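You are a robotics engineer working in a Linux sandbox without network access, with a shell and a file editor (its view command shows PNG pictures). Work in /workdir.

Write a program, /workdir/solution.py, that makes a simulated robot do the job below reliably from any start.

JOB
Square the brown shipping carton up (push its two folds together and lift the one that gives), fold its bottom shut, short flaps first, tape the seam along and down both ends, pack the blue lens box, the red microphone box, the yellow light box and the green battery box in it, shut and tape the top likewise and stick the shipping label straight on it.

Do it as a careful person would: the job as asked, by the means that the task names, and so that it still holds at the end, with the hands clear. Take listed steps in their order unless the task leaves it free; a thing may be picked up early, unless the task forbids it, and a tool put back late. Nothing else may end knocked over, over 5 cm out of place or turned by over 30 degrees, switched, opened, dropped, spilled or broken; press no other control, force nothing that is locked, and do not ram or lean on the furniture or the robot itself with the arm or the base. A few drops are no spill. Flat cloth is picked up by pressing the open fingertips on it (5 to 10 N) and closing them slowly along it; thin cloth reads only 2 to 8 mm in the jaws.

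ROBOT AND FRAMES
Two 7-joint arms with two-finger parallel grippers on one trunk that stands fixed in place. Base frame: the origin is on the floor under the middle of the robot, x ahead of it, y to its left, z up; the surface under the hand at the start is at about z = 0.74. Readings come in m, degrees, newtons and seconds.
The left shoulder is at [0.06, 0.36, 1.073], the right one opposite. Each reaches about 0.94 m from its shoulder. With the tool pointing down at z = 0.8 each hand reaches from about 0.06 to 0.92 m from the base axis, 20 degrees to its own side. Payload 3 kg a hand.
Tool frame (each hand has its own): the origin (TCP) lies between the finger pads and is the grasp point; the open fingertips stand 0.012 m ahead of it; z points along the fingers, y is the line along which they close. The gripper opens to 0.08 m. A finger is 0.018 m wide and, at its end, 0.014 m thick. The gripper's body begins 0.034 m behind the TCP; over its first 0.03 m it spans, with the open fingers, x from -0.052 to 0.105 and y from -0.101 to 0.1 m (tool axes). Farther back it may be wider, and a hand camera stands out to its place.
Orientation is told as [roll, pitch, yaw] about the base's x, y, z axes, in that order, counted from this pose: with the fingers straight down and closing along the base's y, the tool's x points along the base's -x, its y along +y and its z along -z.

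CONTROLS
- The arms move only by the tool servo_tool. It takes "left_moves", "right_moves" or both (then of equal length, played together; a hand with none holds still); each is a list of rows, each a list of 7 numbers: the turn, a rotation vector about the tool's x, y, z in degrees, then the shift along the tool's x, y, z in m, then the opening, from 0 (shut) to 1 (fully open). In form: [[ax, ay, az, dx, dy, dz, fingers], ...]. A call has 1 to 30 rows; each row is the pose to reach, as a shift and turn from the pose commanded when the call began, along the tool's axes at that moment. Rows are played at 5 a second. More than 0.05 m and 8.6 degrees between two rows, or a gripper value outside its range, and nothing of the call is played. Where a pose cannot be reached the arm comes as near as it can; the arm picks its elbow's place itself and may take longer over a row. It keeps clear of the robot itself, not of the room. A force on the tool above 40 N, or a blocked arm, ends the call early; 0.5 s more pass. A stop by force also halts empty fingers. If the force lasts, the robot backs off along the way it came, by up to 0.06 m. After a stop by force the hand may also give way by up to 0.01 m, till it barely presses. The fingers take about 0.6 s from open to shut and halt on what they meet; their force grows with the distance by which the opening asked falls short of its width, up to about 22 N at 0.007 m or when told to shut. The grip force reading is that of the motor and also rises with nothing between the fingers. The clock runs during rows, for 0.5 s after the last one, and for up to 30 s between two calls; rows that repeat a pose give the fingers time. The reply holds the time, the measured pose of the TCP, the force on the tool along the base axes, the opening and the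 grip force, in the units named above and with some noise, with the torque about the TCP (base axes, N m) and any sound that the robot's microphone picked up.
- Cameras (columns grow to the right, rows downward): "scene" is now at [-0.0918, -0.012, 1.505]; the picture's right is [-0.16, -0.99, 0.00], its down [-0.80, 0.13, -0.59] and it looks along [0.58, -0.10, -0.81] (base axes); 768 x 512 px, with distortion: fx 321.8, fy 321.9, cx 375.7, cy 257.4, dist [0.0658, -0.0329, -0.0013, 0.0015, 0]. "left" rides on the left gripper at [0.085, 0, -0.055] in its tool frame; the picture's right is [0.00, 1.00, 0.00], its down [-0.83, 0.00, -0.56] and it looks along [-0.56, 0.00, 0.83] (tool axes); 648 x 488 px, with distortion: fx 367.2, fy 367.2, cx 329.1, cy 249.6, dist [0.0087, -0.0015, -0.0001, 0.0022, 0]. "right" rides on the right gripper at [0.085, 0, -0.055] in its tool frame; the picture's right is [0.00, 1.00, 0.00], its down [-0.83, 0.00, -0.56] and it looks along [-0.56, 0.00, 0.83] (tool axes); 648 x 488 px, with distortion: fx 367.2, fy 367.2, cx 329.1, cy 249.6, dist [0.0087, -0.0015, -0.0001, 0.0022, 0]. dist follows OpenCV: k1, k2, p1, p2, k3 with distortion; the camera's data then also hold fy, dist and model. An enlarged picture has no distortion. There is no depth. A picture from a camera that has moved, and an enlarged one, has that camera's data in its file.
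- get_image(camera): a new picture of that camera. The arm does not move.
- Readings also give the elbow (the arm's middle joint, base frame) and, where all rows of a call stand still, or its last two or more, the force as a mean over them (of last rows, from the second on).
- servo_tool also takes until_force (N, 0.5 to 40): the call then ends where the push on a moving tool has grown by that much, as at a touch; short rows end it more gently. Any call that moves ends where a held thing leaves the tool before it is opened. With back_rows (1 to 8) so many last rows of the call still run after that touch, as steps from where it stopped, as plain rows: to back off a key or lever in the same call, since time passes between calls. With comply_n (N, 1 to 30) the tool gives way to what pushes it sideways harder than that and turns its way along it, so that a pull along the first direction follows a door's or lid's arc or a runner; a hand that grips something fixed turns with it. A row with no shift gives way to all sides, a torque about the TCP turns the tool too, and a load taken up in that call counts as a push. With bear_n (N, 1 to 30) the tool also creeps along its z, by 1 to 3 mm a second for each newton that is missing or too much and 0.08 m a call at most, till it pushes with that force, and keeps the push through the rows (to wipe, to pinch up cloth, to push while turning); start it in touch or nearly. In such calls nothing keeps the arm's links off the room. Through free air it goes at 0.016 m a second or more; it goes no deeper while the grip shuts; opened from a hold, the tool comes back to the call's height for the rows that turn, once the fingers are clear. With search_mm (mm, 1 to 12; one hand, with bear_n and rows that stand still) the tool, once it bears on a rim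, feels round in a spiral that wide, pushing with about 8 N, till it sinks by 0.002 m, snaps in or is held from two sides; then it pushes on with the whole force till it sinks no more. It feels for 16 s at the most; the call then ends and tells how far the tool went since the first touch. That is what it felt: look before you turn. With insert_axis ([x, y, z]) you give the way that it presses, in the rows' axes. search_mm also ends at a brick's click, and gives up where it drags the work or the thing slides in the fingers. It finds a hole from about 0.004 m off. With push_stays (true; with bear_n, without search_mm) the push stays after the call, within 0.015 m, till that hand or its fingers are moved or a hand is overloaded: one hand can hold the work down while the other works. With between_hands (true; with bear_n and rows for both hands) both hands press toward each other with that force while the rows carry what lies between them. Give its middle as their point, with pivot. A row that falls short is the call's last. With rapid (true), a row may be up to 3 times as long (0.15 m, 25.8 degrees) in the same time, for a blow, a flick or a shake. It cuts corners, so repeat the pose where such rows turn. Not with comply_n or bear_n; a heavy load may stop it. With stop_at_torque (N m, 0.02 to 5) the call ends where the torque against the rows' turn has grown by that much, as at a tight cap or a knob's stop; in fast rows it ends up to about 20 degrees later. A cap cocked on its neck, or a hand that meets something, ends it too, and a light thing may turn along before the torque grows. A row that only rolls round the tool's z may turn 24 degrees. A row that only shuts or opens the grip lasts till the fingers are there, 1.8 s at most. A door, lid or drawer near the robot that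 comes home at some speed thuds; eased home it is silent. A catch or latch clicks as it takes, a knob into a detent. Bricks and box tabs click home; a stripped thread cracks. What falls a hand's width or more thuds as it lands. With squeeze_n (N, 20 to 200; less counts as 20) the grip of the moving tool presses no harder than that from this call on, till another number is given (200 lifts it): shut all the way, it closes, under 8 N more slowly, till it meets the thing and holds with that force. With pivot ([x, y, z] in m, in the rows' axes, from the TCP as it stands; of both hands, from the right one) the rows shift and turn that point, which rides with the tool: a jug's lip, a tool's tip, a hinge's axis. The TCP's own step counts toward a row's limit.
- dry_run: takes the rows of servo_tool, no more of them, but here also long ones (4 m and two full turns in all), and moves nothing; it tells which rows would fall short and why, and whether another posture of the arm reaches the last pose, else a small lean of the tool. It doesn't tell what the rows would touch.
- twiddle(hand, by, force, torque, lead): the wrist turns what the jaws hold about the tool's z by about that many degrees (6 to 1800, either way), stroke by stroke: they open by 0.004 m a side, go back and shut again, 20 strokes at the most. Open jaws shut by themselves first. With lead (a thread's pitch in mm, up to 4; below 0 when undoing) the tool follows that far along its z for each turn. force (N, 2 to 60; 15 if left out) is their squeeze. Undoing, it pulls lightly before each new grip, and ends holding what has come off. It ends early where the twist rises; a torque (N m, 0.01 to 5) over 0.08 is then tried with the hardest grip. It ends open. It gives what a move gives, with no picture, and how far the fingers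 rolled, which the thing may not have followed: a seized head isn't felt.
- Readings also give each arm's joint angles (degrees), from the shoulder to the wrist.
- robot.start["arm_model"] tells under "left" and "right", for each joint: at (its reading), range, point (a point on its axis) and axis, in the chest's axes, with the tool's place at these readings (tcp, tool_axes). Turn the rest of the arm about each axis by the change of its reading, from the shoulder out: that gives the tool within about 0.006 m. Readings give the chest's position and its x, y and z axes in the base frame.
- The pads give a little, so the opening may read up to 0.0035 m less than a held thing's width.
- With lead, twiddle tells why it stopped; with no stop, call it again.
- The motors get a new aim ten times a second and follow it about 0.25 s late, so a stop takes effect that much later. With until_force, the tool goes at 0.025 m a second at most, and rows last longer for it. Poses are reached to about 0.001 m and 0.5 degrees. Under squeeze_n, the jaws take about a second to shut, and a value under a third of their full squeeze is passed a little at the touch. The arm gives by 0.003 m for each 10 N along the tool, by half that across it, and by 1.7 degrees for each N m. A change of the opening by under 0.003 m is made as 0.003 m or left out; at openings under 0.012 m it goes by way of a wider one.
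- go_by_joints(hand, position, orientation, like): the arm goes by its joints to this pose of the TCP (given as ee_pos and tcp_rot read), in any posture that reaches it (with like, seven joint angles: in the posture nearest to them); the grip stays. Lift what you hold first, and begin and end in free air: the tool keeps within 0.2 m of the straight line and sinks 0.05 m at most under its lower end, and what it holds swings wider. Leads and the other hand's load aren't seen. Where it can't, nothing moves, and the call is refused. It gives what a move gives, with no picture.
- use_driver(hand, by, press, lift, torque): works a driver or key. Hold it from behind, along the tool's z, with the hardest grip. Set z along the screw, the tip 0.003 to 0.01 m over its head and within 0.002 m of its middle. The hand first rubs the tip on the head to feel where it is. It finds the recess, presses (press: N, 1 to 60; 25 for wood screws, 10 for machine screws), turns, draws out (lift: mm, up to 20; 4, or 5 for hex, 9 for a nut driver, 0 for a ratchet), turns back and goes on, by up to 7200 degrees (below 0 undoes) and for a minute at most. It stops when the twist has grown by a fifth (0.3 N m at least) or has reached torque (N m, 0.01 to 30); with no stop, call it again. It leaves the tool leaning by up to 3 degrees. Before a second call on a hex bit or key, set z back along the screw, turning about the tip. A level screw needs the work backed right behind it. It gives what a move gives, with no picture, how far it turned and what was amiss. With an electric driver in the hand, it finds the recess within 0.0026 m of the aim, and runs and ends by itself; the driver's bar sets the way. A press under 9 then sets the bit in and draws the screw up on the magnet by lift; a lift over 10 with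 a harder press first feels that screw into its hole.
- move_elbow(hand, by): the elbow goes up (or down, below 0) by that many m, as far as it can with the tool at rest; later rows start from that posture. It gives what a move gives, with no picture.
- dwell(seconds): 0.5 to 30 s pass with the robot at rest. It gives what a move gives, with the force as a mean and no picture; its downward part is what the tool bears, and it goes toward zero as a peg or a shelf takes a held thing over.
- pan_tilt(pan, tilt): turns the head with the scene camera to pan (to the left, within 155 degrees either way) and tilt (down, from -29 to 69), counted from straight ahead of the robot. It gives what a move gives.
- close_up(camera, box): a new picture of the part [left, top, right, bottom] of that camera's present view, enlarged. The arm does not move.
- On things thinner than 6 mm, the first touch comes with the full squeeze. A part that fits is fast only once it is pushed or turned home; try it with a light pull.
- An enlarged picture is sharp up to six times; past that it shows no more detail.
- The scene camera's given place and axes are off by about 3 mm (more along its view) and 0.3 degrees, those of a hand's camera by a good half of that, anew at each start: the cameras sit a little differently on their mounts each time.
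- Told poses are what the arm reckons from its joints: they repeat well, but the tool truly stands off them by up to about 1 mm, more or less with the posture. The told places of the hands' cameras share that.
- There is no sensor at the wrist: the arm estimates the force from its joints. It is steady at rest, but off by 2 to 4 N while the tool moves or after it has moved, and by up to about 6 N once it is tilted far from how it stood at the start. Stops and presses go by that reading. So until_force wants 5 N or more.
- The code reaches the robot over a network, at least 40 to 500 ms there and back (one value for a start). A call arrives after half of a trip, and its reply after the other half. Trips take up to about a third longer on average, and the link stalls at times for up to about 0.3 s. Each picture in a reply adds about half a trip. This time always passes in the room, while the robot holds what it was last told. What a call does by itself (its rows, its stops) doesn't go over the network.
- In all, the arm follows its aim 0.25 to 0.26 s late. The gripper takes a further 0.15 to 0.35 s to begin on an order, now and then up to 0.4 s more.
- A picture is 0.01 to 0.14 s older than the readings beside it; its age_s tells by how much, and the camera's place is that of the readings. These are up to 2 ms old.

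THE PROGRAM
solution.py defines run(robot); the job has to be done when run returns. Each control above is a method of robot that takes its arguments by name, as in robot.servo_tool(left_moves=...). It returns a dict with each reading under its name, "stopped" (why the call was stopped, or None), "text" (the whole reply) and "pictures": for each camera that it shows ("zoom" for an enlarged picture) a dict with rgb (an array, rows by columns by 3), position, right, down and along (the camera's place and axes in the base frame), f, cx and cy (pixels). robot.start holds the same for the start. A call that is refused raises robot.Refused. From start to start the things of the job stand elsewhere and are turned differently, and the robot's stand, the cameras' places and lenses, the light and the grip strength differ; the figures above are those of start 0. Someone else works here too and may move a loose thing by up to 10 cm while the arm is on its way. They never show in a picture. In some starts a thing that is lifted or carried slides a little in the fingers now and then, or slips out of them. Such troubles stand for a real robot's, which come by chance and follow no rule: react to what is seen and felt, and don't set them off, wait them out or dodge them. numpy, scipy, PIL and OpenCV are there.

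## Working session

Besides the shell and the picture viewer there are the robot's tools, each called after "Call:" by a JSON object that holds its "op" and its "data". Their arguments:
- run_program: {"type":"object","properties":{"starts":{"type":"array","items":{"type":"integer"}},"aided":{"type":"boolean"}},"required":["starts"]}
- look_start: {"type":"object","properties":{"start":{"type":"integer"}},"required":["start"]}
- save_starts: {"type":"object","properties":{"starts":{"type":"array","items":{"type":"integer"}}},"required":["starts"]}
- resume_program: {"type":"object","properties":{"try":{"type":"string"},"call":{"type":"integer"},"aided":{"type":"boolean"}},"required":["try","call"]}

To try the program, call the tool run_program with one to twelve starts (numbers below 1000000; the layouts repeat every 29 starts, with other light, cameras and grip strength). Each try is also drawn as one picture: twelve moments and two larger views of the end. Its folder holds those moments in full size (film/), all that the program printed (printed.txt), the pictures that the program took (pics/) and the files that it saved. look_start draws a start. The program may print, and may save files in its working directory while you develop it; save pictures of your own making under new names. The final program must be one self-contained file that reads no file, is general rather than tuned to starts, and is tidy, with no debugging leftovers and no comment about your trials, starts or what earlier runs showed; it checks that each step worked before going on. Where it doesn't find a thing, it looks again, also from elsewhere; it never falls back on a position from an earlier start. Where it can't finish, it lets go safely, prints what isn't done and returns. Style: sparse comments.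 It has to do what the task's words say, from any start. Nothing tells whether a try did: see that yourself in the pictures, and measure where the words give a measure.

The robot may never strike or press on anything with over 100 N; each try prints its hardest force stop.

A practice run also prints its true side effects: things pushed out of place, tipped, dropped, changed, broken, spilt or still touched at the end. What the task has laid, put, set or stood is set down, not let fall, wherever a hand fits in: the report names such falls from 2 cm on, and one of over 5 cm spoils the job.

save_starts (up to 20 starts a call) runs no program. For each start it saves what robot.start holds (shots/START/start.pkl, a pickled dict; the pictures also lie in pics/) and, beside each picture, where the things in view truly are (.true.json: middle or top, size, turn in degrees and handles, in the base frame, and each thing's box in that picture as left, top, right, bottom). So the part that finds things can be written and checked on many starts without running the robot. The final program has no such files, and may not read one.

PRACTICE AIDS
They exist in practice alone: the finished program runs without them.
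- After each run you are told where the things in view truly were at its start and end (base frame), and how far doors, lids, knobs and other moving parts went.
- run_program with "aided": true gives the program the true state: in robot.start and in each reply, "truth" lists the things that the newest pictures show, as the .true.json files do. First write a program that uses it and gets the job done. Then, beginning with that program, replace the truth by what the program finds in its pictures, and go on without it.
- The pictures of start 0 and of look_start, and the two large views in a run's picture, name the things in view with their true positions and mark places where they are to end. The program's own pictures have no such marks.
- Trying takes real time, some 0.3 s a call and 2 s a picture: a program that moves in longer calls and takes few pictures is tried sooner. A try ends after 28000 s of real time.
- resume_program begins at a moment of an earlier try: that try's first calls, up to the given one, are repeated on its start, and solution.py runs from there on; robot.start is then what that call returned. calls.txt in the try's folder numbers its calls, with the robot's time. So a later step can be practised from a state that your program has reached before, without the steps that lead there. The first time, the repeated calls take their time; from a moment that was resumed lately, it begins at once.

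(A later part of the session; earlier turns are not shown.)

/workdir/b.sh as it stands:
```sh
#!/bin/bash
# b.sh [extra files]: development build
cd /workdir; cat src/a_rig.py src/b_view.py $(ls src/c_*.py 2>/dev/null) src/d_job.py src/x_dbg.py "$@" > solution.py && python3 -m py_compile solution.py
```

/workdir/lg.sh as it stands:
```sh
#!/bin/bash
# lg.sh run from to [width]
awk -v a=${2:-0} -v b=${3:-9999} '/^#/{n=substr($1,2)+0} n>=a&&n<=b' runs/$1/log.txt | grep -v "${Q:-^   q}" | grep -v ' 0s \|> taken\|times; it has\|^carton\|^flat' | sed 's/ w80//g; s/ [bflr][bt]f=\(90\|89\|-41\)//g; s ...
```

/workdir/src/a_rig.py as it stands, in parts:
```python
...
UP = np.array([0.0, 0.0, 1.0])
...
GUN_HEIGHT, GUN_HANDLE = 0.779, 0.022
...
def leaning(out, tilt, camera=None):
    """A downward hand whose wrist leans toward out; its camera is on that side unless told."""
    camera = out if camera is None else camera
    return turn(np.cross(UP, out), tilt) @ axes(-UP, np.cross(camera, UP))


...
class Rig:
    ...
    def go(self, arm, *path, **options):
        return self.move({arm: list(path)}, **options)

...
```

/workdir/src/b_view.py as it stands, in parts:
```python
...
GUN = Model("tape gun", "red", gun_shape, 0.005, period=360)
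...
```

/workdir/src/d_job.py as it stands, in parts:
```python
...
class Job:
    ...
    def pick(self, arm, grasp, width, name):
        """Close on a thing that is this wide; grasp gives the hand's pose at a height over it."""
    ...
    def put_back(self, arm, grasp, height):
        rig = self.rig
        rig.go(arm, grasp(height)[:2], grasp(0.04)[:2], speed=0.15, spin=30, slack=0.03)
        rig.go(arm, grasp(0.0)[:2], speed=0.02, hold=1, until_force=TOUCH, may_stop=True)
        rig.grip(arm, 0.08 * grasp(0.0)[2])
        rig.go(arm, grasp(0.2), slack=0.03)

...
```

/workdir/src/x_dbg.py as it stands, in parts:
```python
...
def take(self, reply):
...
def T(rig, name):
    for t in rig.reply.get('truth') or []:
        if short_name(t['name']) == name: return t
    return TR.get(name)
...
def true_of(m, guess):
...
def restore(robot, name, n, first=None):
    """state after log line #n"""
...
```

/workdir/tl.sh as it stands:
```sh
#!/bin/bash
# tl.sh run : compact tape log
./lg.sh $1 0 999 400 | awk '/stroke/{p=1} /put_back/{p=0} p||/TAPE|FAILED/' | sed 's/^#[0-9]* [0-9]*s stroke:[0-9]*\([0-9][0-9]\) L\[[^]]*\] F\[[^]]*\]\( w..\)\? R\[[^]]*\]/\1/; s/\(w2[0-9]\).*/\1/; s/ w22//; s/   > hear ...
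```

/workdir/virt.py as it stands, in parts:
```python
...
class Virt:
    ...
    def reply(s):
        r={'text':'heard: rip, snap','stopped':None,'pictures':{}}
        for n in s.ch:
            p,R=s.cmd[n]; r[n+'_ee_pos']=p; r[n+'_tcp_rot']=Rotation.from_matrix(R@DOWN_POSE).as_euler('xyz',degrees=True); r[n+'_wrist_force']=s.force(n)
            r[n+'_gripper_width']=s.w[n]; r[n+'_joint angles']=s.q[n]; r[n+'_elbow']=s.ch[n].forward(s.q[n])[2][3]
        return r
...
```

```bash
cd /workdir && for f in runs/0[456]*/log.txt; do grep -h 'pick:' $f | grep -o 'w2[23] g[0-9]*' | head -1 | sed 's/w2. g//'; done | sort -n | tr '\n' ' '; echo; ./lg.sh 061_start109 66 71 150; cat > dev/h4.py <<'E'
def _run(robot):
    job = restore(robot, '061_start109', 69); rig = job.rig; arm = job.right
    rig.take(robot.get_image(camera='scene'))
    for du, dz, speed in VAR:
        gun = true_of(GUN, None)
        def grasp(lift): return gun.at + du * gun.ahead + (lift + dz) * UP, leaning(-gun.ahead, 0), 0.6
        rig.go(arm, grasp(0.05))
        job.pick(arm, grasp, GUN_HANDLE, 'gun')
        t0 = np.array(rig.reply['right_ft_torque']); out = []
        for h, s in ((0.05, 0.05), (0.3, speed)):
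            rig.go(arm, grasp(h)[:1], speed=s, hold=2)
            out.append((T(rig, 'red tape gun')['tilt'], (np.array(rig.reply['right_ft_torque']) - t0).round(2).tolist()))
        print(du, dz, speed, out)
        job.put_back(arm, grasp, 0.2)
    robot.pan_tilt(pan=150, tilt=-25); robot.get_image(camera='scene')
VAR = [(0, 0, .15), (0, 0, .06), (.004, 0, .15), (.007, 0, .15), (0, -.004, .15), (0, .004, .15), (0, -.008, .15), (.004, 0, .24), (.007, 0, .24), (-.005, 0, .05)]
E
./b.sh dev/h4.py
```

```text
21 21 22 22 27 29 29 31 37 37 38 42 45 
#66 120s seek:676 L[.55,.23,1.112] F[1,0,0] R[.442,-.252,.929] F[0,2,1] w48  bbf=44 fbf=43 lbf=93 rbf=92
#67 122s seek:676 L[.55,.23,1.112] F[1,0,0] R[.442,-.252,.929] F[0,1,-2] w48  bbf=44 fbf=43 lbf=93 rbf=92
   SEE tape gun .93 from guess [ 9. -3. -0.] err [-.6 -.3 -.7] 
#69 123s seek:678 L[.55,.23,1.112] F[2,1,0] R[.451,-.255,.829] F[-1,2,2] w48  bbf=44 fbf=43 lbf=93 rbf=92
   SEE tape gun .82 from guess [ 1. -1. -0.] err [ .6 -.9 -.8] 
#71 127s pick:971 L[.55,.23,1.112] F[2,1,0] g0 R[.452,-.256,.779] F[0,0,0] w48 g0  bbf=44 fbf=43 lbf=93 rbf=92
```

Call:
{"op": "resume_program", "data": {"try": "061_start109", "call": 68, "aided": true}}

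```text
start 109: the program ran to its end; ended at 340 s after 95 calls; force stops 0; side effects: none; picture: runs/062_start109/film.png
truly, at the start (base frame, m): brown shipping carton middle [0.5, 0.129, 0.742], turned -86.0 degrees; blue lens box middle [0.594, 0.415, 0.766], turned -89.0 degrees; brown shipping carton inside top [0.456, 0.126, 0.823], turned -86.0 degrees; red microphone box middle [0.562, 0.329, 0.76], turned -5.0 degrees; yellow light box middle [0.461, 0.425, 0.759], turned 0.0 degrees; green battery box middle [0.439, 0.336, 0.758], turned -8.0 degrees; shipping label middle [0.538, -0.367, 0.825], turned -93.0 degrees; shallow goods tray middle [0.513, 0.378, 0.747], turned -93.0 degrees; brown shipping carton back wall middle [0.512, -0.031, 0.751], turned to 178.0 degrees (shut 90.0, open 0.0); brown shipping carton back top flap middle [0.603, -0.024, 0.751], turned to 0.0 degrees (shut 90.0, open 0.0); brown shipping carton back bottom flap middle [0.421, -0.037, 0.751], turned to 0.0 degrees (shut 90.0, open 0.0); brown shipping carton front top flap middle [0.592, 0.135, 0.742], turned to 0.0 degrees (shut 90.0, open 0.0); brown shipping carton left wall middle [0.498, 0.159, 0.748], turned to 2.0 degrees (shut 90.0, open 0.0); brown shipping carton left top flap middle [0.585, 0.165, 0.748], turned to 0.0 degrees (shut 90.0, open 0.0); brown shipping carton front bottom flap middle [0.409, 0.122, 0.742], turned to 0.0 degrees (shut 90.0, open 0.0); brown shipping carton left bottom flap middle [0.411, 0.153, 0.748], turned to 0.0 degrees (shut 90.0, open 0.0)
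truly, at the end (base frame, m): brown shipping carton middle [0.552, 0.123, 0.871], turned -180.0 degrees; blue lens box middle [0.594, 0.415, 0.766], turned -89.0 degrees; red microphone box middle [0.562, 0.329, 0.76], turned -5.0 degrees; yellow light box middle [0.461, 0.425, 0.759], turned 0.0 degrees; green battery box middle [0.439, 0.336, 0.758], turned -8.0 degrees; shipping label middle [0.539, -0.367, 0.825], turned -93.0 degrees; brown shipping carton front bottom flap middle [0.552, 0.095, 0.952], turned to 43.4 degrees (shut 90.0, open 0.0); red tape gun middle [0.49, -0.237, 0.779], turned -3.0 degrees; packing tool board middle [0.482, -0.301, 0.745], turned -93.0 degrees; label feeder middle [0.564, -0.368, 0.787], turned -93.0 degrees; brown shipping carton back wall middle [0.546, -0.041, 0.871], turned to 92.3 degrees (shut 90.0, open 0.0); brown shipping carton back bottom flap middle [0.546, -0.013, 0.951], turned to 43.8 degrees (shut 90.0, open 0.0); brown shipping carton left bottom flap middle [0.62, 0.043, 0.916], turned to 93.0 degrees (shut 90.0, open 0.0); brown shipping carton back top flap middle [0.546, -0.04, 0.78], turned to 1.0 degrees (shut 90.0, open 0.0); brown shipping carton left wall middle [0.661, 0.041, 0.871], turned to 87.7 degrees (shut 90.0, open 0.0); brown shipping carton front top flap middle [0.552, 0.123, 0.78], turned to 0.1 degrees (shut 90.0, open 0.0)
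truly, parts that move: brown shipping carton back wall turns from 90 (shut) to 0 (open) degrees: 178 at the start, 45 to 178 on the way, 92.3 at the end; brown shipping carton back top flap turns from 90 (shut) to 0 (open) degrees: 0 at the start, 0 to 1.2 on the way, 1 at the end; brown shipping carton back bottom flap turns from 90 (shut) to 0 (open) degrees: 0 at the start, 0 to 87 on the way, 43.8 at the end; brown shipping carton front top flap turns from 90 (shut) to 0 (open) degrees: 0 at the start, 0 to 0.7 on the way, 0.1 at the end; brown shipping carton left wall turns from 90 (shut) to 0 (open) degrees: 2 at the start, 2 to 135 on the way, 87.7 at the end; brown shipping carton left top flap turns from 90 (shut) to 0 (open) degrees: 0 at the start, 0 to 0 on the way, 0 at the end; brown shipping carton front bottom flap turns from 90 (shut) to 0 (open) degrees: 0 at the start, -0.4 to 86.1 on the way, 43.4 at the end; brown shipping carton left bottom flap turns from 90 (shut) to 0 (open) degrees: 0 at the start, 0 to 172 on the way, 93 at the end
0 0 0.15 [(1, [-0.09, 0.34, -0.44]), (8, [-0.11, 0.19, -0.45])]
0 0 0.06 [(1, [-0.1, 0.51, -0.16]), (1, [-0.2, 0.56, -0.27])]
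0.004 0 0.15 [(1, [-0.03, 0.47, -0.3]), (2, [0.11, 0.48, -0.34])]
0.007 0 0.15 [(1, [-0.37, 0.09, -0.29]), (1, [-0.27, 0.41, -0.14])]
0 -0.004 0.15 [(1, [-0.19, 0.35, -0.14]), (5, [-0.22, 0.44, -0.16])]
0 0.004 0.15 [(0, [-0.13, 0.11, -0.25]), (7, [-0.02, 0.17, -0.27])]
0 -0.008 0.15 [(1, [0.09, 0.45, -0.26]), (12, [-0.14, 0.37, -0.16])]
0.004 0 0.24 [(1, [0.0, 0.27, -0.42]), (5, [0.03, 0.34, -0.28])]
0.007 0 0.24 [(1, [0.0, 0.25, -0.14]), (3, [-0.16, 0.06, -0.08])]
-0.005 0 0.05 [(16, [-0.16, 0.01, -0.23]), (18, [-0.24, 0.24, -0.18])]
```

```bash
cd /workdir && ./lg.sh 061_start102 0 999 500 | grep -B5 -A2 'FAILED stopped' | sed 's/ [bflr][b]f=[-0-9]*//g' | cut -c1-210; ./lg.sh 061_start111 0 999 500 | grep -B4 'FAILED' | head -12 | cut -c1-200
```

```text
   > heard: rip, rip
#288 633s stroke:1064 L[.518,.122,.86] F[-4,0,15] R[.232,.056,.915] F[-9,-2,9] w22  gun[.269,.057,.926] y0 t90
#289 638s stroke:1064 L[.52,.123,.86] F[7,3,12] w79 R[.256,.056,.924] F[-22,-7,17] w26  C[.53,.141,.792] y4 t90 battery[.54,.022,.789] y5 t0 gun[.293,.057,.933] y2 t92 lens[.463,.067,.769] y180 t0 light[.537,.0
#290 640s stroke:1068 L[.522,.124,.86] F[1,1,4] R[.277,.056,.943] F[-1,-2,0] w23  C[.537,.144,.792] y6 t90 battery[.551,.025,.79] y6 t0 gun[.313,.058,.936] y4 t92 lens[.473,.068,.769] y-178 t0 light[.546,.093,.
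   > stopped in row 7 (right hand): the force on the tool passed its limit at 40 N
   FAILED stopped in row 7 (right hand): the force on the tool passed its limit at 40 N
#291 643s draw_tape:1030 L[.522,.124,.86] F[0,1,4] R[.276,.056,1.063] F[-1,-2,-2] w23  gun[.312,.057,1.057] y4 t92
   > heard: snap
--
   > heard: rip, rip, rip
#347 765s stroke:1064 L[.518,.122,.86] F[-3,0,14] R[.233,.055,.916] F[-8,-2,8] w22  gun[.269,.057,.927] y0 t90
#348 770s stroke:1064 L[.52,.123,.86] F[3,2,12] w79 R[.26,.055,.921] F[-16,-7,17] w26  C[.533,.144,.792] y6 t90 battery[.547,.024,.789] y6 t0 gun[.297,.058,.93] y4 t93 lens[.469,.068,.769] y-179 t0 light[.542,.
#349 772s stroke:1068 L[.521,.124,.86] F[-1,2,5] R[.292,.055,.951] F[-1,-2,0] w23  C[.543,.148,.792] y8 t90 battery[.561,.029,.79] y8 t0 gun[.326,.059,.942] y7 t93 lens[.481,.07,.769] y-177 t0 light[.554,.097,.
   > stopped in row 10 (right hand): the force on the tool passed its limit at 43 N
   FAILED stopped in row 10 (right hand): the force on the tool passed its limit at 43 N
#350 776s draw_tape:1030 L[.521,.124,.86] F[-1,1,6] R[.29,.055,1.073] F[-2,-3,-1] w23  gun[.324,.059,1.065] y7 t94
   > heard: snap
#217 394s fold_top:902 L[.414,.065,.981] F[0,2,1] w78 R[.681,.045,.986] F[0,-2,-1] 
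#218 396s fold_top:902 L[.414,.065,.981] F[0,0,2] w78 R[.681,.046,.986] F[0,-2,0] 
#219 398s fold_top:903 L[.414,.066,.901] F[-1,-1,0] w78 R[.682,.055,.909] F[1,-1,0] 
   > right hand out of reach, approached as far as the arm can: row 5 (row 5: the arm is stretched; short by .009 m and 1.0 degrees)
   FAILED the right hand could not reach its goal
--
   SEE carton .91 from guess [0. 0. 0.] err [-.3  1.  -.2] (array([-41, -41,   0,  12]), 2.6)
#231 410s fold_top:900 L[.445,.207,1.033] F[0,2,-1] w78 R[.686,-.004,1.033] F[0,-1,-2]  btf=-40 ltf=8
#232 412s fold_top:901 L[.445,.207,1.033] F[1,0,-2] w78 R[.693,.056,1.006] F[0,-2,1]  btf=-40 ltf=8
   > right hand out of reach, approached as far as the arm can: row 4 (row 4: the arm is stretched; short by .019 m and 7.0 degrees)
   FAILED the right hand could not reach its goal
--
```

```bash
cd /workdir
./lg.sh 061_start102 262 290 500 | grep -o '^#[0-9]* [0-9]*s [a-z_:0-9]*\|[LR]\[[^]]*\] F[^ ]*\( w[0-9]*\)\?\|gun\[[^]]*\] y[-0-9]* t[0-9]*\|GUN.*\|> .*\|SEE.*\|C\[[^]]*\] y[-0-9]*' | tr '\n' ' ' | sed 's/#/\n#/g' | cut -c1-190; echo; ./tl.sh 061_start102 | cut -c1-2200
```

```text
#263 570s seek:678 L[.517,.244,1.033] F[-1,0,1] R[.466,-.305,.829] F[0,0,0] w48 SEE tape gun .81 from guess [ 1. -0. -0.] err [ .1 -.4 -.3]  
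#265 574s pick:971 L[.517,.244,1.033] F[-1,0,2] R[.467,-.305,.779] F[1,-1,1] w48 
#266 576s pick:972 L[.517,.244,1.033] F[-1,0,2] R[.467,-.304,.779] F[1,-1,2] w22 GUN [199.  154.5] 
#268 579s tape:1000 L[.518,.244,1.033] F[0,0,1] R[.467,-.304,.829] F[1,2,-2] w22 gun[.501,-.287,.829] y0 t1 GUN [200. 153.] 
#270 582s tape:1003 L[.518,.244,1.033] F[0,0,2] R[.468,-.305,1.079] F[0,1,-3] w22 gun[.502,-.288,1.078] y-1 t1 
#271 588s stroke:1048 L[.494,.153,1.016] F[0,0,0] w68 R[.71,.051,1.115] F[-1,-2,-3] w22 gun[.723,.052,1.08] y176 t90 
#272 590s stroke:1050 L[.453,.053,.927] F[-1,0,1] w68 R[.71,.051,1.115] F[0,-2,-2] w22 
#273 592s stroke:1051 L[.453,.053,.869] F[1,1,10] w68 R[.709,.051,1.115] F[-1,-2,-2] w22 
#274 594s stroke:1051 L[.453,.052,.86] F[1,0,13] w67 R[.709,.051,1.115] F[-1,-2,-2] w22 
#275 595s stroke:1051 L[.453,.053,.859] F[0,0,15] w67 R[.709,.051,1.115] F[-1,-2,-2] w22 GUN [199.5 154. ] 
#277 599s stroke:1053 L[.453,.053,.859] F[1,0,15] w67 R[.708,.051,.969] F[-1,-1,-1] w22 gun[.722,.051,.934] y176 t90 
#278 604s stroke:1055 L[.453,.053,.859] F[0,0,15] w67 R[.674,.052,1.032] F[0,-2,-2] w22 gun[.687,.052,.996] y178 t90 > heard: rip, rip 
#279 605s stroke:1057 L[.453,.053,.859] F[0,0,15] w67 R[.674,.052,1.032] F[1,-2,-2] w22 
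#280 607s stroke:1057 L[.453,.053,.859] F[1,0,14] w67 R[.674,.052,1.026] F[0,-2,6] w22 gun[.687,.052,.99] y178 t90 > heard: rip 
#281 611s stroke:1059 L[.453,.053,.859] F[1,0,14] w67 R[.585,.053,1.032] F[0,-2,9] w22 gun[.603,.053,.999] y7 t90 > heard: rip, rip 
#282 615s stroke:1060 L[.517,.142,.895] F[-2,0,1] R[.585,.053,1.032] F[0,-3,7] w22 gun[.603,.053,.999] y4 t90 
#283 617s stroke:1062 L[.517,.122,.865] F[-1,1,1] R[.585,.053,1.032] F[0,-3,7] w22 
#284 619s stroke:1062 L[.516,.122,.86] F[-5,0,13] R[.584,.053,1.032] F[1,-2,7] w22 
#285 620s stroke:1062 L[.516,.122,.86] F[-6,1,16] R[.584,.053,1.032] F[1,-2,7] w22 
#286 625s stroke:1063 L[.516,.122,.86] F[-6,1,15] R[.424,.054,1.027] F[2,-4,8] w22 gun[.456,.054,1.005] y0 t90 > heard: rip, rip, rip 
#287 629s stroke:1063 L[.516,.122,.86] F[-6,1,16] R[.29,.055,.984] F[1,-3,4] w22 gun[.328,.055,.979] y-1 t90 > heard: rip, rip 
#288 633s stroke:1064 L[.518,.122,.86] F[-4,0,15] R[.232,.056,.915] F[-9,-2,9] w22 gun[.269,.057,.926] y0 t90 
#289 638s stroke:1064 L[.52,.123,.86] F[7,3,12] w79 R[.256,.056,.924] F[-22,-7,17] w26 C[.53,.141,.792] y4 gun[.293,.057,.933] y2 t92 
#290 640s stroke:1068 L[.522,.124,.86] F[1,1,4] R[.277,.056,.943] F[-1,-2,0] w23 C[.537,.144,.792] y6 gun[.313,.058,.936] y4 t92 > stopped in row 7 (right hand): the force on the tool passed

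48 F[-1,-4,-1] 50 F[1,-1,-2] 51 F[-2,-2,-1] 51 F[-1,-3,-1] 51 F[-2,-3,-1] GUN [198. 153.] 53 F[-1,-2,-1] 55 F[1,-2,-2] <rip, rip 57 F[1,-2,-2] 57 F[0,-2,4] 59 F[-1,-1,8] <rip, rip 60 F[-1,-3,9] 62 F[-1,-2,8] 63 F[1,-3,8] <rip, rip 63 F[1,-1,3] <rip, rip 64 F[-4,-2,-2] <rip 64 F[-6,-1,-2] <rip 68 F[-3,-2,-1] <snap 71 F[-1,-2,-3] 72 F[-1,-3,-4] TAPE [1. 1.] TAPE [1. 1.] FAILED the tape gun has slid in the fingers 48 F[-1,-2,-3] 50 F[0,-2,-2] 51 F[-1,-2,-2] GUN [199.5 154. ] 53 F[-1,-1,-1] 55 F[0,-2,-2] <rip, rip 57 F[1,-2,-2] 57 F[0,-2,6] <rip 59 F[0,-2,9] <rip, rip 60 F[0,-3,7] 62 F[1,-2,7] 63 F[2,-4,8] <rip, rip, rip 63 F[1,-3,4] <rip, rip 64 F[-9,-2,9] 64 F[-22,-7,17] w26 68 F[-1,-2,0] w23 > stopped in row 7 (right hand): the force on the tool passed its limit at 40 N <snap 48 F[0,-3,0] 50 F[0,-4,-2] 51 F[-2,-2,-1] GUN [194. 150.] 53 F[-2,-3,-1] 55 F[0,-1,-1] <rip, rip 57 F[0,-1,-2] 57 F[0,-3,-2] 57 F[-2,-2,3] 57 F[-1,-2,7] 59 F[2,-4,10] <rip, rip 60 F[-1,-2,8] 62 F[-1,-2,10] 62 F[0,-2,8] 63 F[2,-3,9] <rip, rip 63 F[0,-2,2] <rip, rip, rip 64 F[-8,-2,8] 64 F[-16,-7,17] w26 68 F[-1,-2,0] w23 > stopped in row 10 (right hand): the force on the tool passed its limit at 43 N <snap 48 F[-2,-2,0] 50 F[1,-3,-2] 51 F[-1,-2,-4] 51 F[-2,-2,-5] GUN [199. 154.5] 53 F[0,-1,-3] 55 F[0,-3,-3] <rip, rip 57 F[0,-3,-3] 57 F[1,-5,5] <rip 59 F[1,-1,7] <rip, rip 60 F[-1,-2,8] 62 F[-2,-1,7] 62 F[0,-2,7] 63 F[0,-4,8] <rip, rip, rip 63 F[-1,-2,3] <rip, rip 64 F[-6,-2,0] <rip 64 F[-3,-1,-4] <rip, snap, rip, snap, rip 68 F[-4,-1,-3] <snap 71 F[-1,-2,-3] 72 F[1,-2,-2] TAPE [1. 1.] TAPE [1. 1.] 
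```

```bash
cd /workdir && ./lg.sh 061_start102 222 420 700 | grep -o '^#[0-9]* [0-9]*s [a-z_]*\|SEE carton.*\|C\[[^]]*\] y[-0-9]*\|FAILED.\{20\}' | awk '/^#/{l=$0; next} {print l, $0}' | cut -c1-150; for r in 061_start102 061_start100 061_start101; do ./lg.sh $r 0 999 700 | grep 'stroke:106[348]' | grep -o '^#[0-9]*\|R\[[^]]*\] F[^ ]*\( w[0-9]*\)\?\|gun\[[^]]*\]' | tr '\n' ' ' | sed 's/#/\n#/g' | awk 'NF>2{gsub(/[][]/," "); split($3,a,","); split($8,b,","); printf "%s dx %.0f dz %.0f; ", $1, (b[1]-a[1])*1000, (b[3]-a[3])*1000}'; echo; done
```

```text
#223 499s fold_top C[.52,.077,.792] y-4
#228 510s seek SEE carton .96 from guess [ 1. -3. -1.] err [ .3 -.1  .1] (array([43, 43, 90, 90]), 2.4)
#234 521s carry_to C[.515,.135,.792] y0
#238 527s seek SEE carton .96 from guess [ 1. -0. -0.] err [ .4 -.2 -.3] (array([43, 43, 90, 90]), 2.4)
#250 547s tape FAILED the tape gun has sl
#257 561s seek SEE carton .96 from guess [-0. -0. -0.] err [ .2 -.3 -.3] (array([43, 43, 90, 90]), 2.3)
#289 638s stroke C[.53,.141,.792] y4
#290 640s stroke C[.537,.144,.792] y6
#290 640s stroke FAILED stopped in row 7 (r
#302 673s seek SEE carton .98 from guess [30.  9.  6.] err [ .2 -.6 -.3] (array([78, 84, 90, 90]), 1.9)
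#305 676s seek SEE carton .95 from guess [ 0.  0. -0.] err [ .4 -.3 -.4] (array([78, 84, 90, 90]), 2.0)
#311 686s carry_to C[.515,.136,.792] y0
#315 692s seek SEE carton .95 from guess [ 1. -0. -0.] err [-0.  -.1 -.1] (array([78, 84, 90, 90]), 2.1)
#348 770s stroke C[.533,.144,.792] y6
#349 772s stroke C[.543,.148,.792] y8
#349 772s stroke FAILED stopped in row 10 (
#362 807s seek SEE carton .97 from guess [39. 13.  8.] err [ .1 -.1 -.5] (array([78, 84, 90, 90]), 1.9)
#365 810s seek SEE carton .95 from guess [ 0. -0. -0.] err [ .3 -.2 -.6] (array([78, 84, 90, 90]), 2.0)
#371 820s carry_to C[.515,.136,.792] y0
#375 826s seek SEE carton .95 from guess [ 0. -0. -0.] err [ .6 -.1 -.2] (array([78, 84, 90, 90]), 2.0)
#418 933s seek SEE carton .93 from guess [2. 0. 0.] err [ .3 -.4 -0. ] (array([90, 90, 90, 90]), 2.0)
#93 dx 32 dz -22; #94 dx 38 dz -5; #95 dx 39 dz 7; #96 dx 39 dz -3; #97 dx 36 dz -15; #286 dx 32 dz -22; #287 dx 38 dz -5; #288 dx 37 dz 11; #289 dx 37 dz 9; #290 dx 36 dz -7; #345 dx 31 dz -20; #346 dx 37 dz -4; #347 dx 36 dz 11; #348 dx 37 dz 9; #349 dx 34 dz -9; #404 dx 32 dz -22; #405 dx 38 dz -5; #406 dx 38 dz 8; #407 dx 38 dz -3; #408 dx 35 dz -15; 
#94 dx 32 dz -22; #95 dx 39 dz -5; #96 dx 39 dz 8; #97 dx 39 dz -3; #98 dx 36 dz -14; #263 dx 32 dz -22; #264 dx 38 dz -5; #265 dx 38 dz 8; #266 dx 39 dz -3; #267 dx 36 dz -15; 
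#98 dx 32 dz -23; #99 dx 39 dz -6; #100 dx 38 dz 7; #101 dx 39 dz -3; #102 dx 35 dz -15; #276 dx 31 dz -22; #277 dx 38 dz -5; #278 dx 38 dz 8; #279 dx 38 dz -3; #280 dx 36 dz -15; 
```

```bash
cd /workdir && for s in 100 101 103 104 110; do echo -n "$s g$(grep -h 'pick:' runs/061_start$s/log.txt | grep -o 'w2[23] g[0-9]*' | head -1 | sed 's/w2. g//'): "; ./tl.sh 061_start$s | grep -o '64 F[^G]*71 ' | sed 's/ 71 .*TAPE.*//; s/ 71 $//' | tr '\n' '|'; echo; done; grep -n 'roll(' src/d_job.py | cut -c1-190
```

```text
100 g45: 64 F[-9,0,2] <rip 64 F[-5,-1,-2] <rip 68 F[-5,-2,-2] <snap|64 F[-9,-1,0] <rip 64 F[-8,-1,0] <rip 68 F[-8,0,-2] <snap|
101 g38: 64 F[-3,4,-4] <rip 64 F[-1,2,-5] <rip 68 F[-1,3,-5] <snap|64 F[-4,2,-3] <rip 64 F[-1,3,-5] <rip 68 F[-2,2,-6] <snap|
103 g37: 64 F[-5,0,5] <rip 64 F[-2,0,4] <rip 68 F[-2,-1,3] <snap|64 F[-5,-1,5] <rip 64 F[-3,0,3] <rip 68 F[-4,0,5] <snap|
104 g29: 64 F[-1,-2,-2] <rip 64 F[0,-3,-3] <rip 68 F[0,-2,-3] <snap|64 F[-2,-3,-1] <rip 64 F[-1,-2,-3] <rip 68 F[-1,-3,-5] <snap|
110 g22: 64 F[-3,-1,-1] <rip 64 F[-1,-1,-3] <rip 68 F[-1,-1,-2] <snap|64 F[-4,-1,-1] <rip, rip 64 F[0,0,-4] w23 <rip, snap, rip 68 F[-1,-1,-3] w23 <snap|
427:        def roll(*points, **options):
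439:        roll((-end - 0.027, -0.047, 97), speed=0.08)
441:        roll((-end - 0.009, -0.047, 97), (-end - 0.001, -0.004, 97), (-end - 0.002, 0.012, 97), (-end + 0.008, 0.017, 97), speed=0.025)
445:        roll((-0.04, 0.007, 88), speed=0.04, spin=15)
449:        roll((0.05, 0.007, 62), (end - 0.005, 0.007, 36), speed=0.05, spin=15)
450:        roll(*[(end + 0.012 * sin(a), 0.012 * cos(a) - 0.004, 34 - a / 4.5) for a in (0, 25, 50, 75, 90)],
454:            roll((end - 0.003 + 0.0255 * sin(handle) - 0.0113 * cos(handle), -0.043, handle), speed=0.03, spin=15)
457:        roll((end + 0.03, -0.042, handle), (end + 0.025, 0.06, 65), speed=0.08)
```

```bash
cd /workdir && wc -l src/*.py && cat b.sh
```

```text
  328 src/a_rig.py
  286 src/b_view.py
  589 src/d_job.py
  122 src/x_dbg.py
 1325 total
#!/bin/bash
# b.sh [extra files]: development build
cd /workdir; cat src/a_rig.py src/b_view.py $(ls src/c_*.py 2>/dev/null) src/d_job.py src/x_dbg.py "$@" > solution.py && python3 -m py_compile solution.py
```

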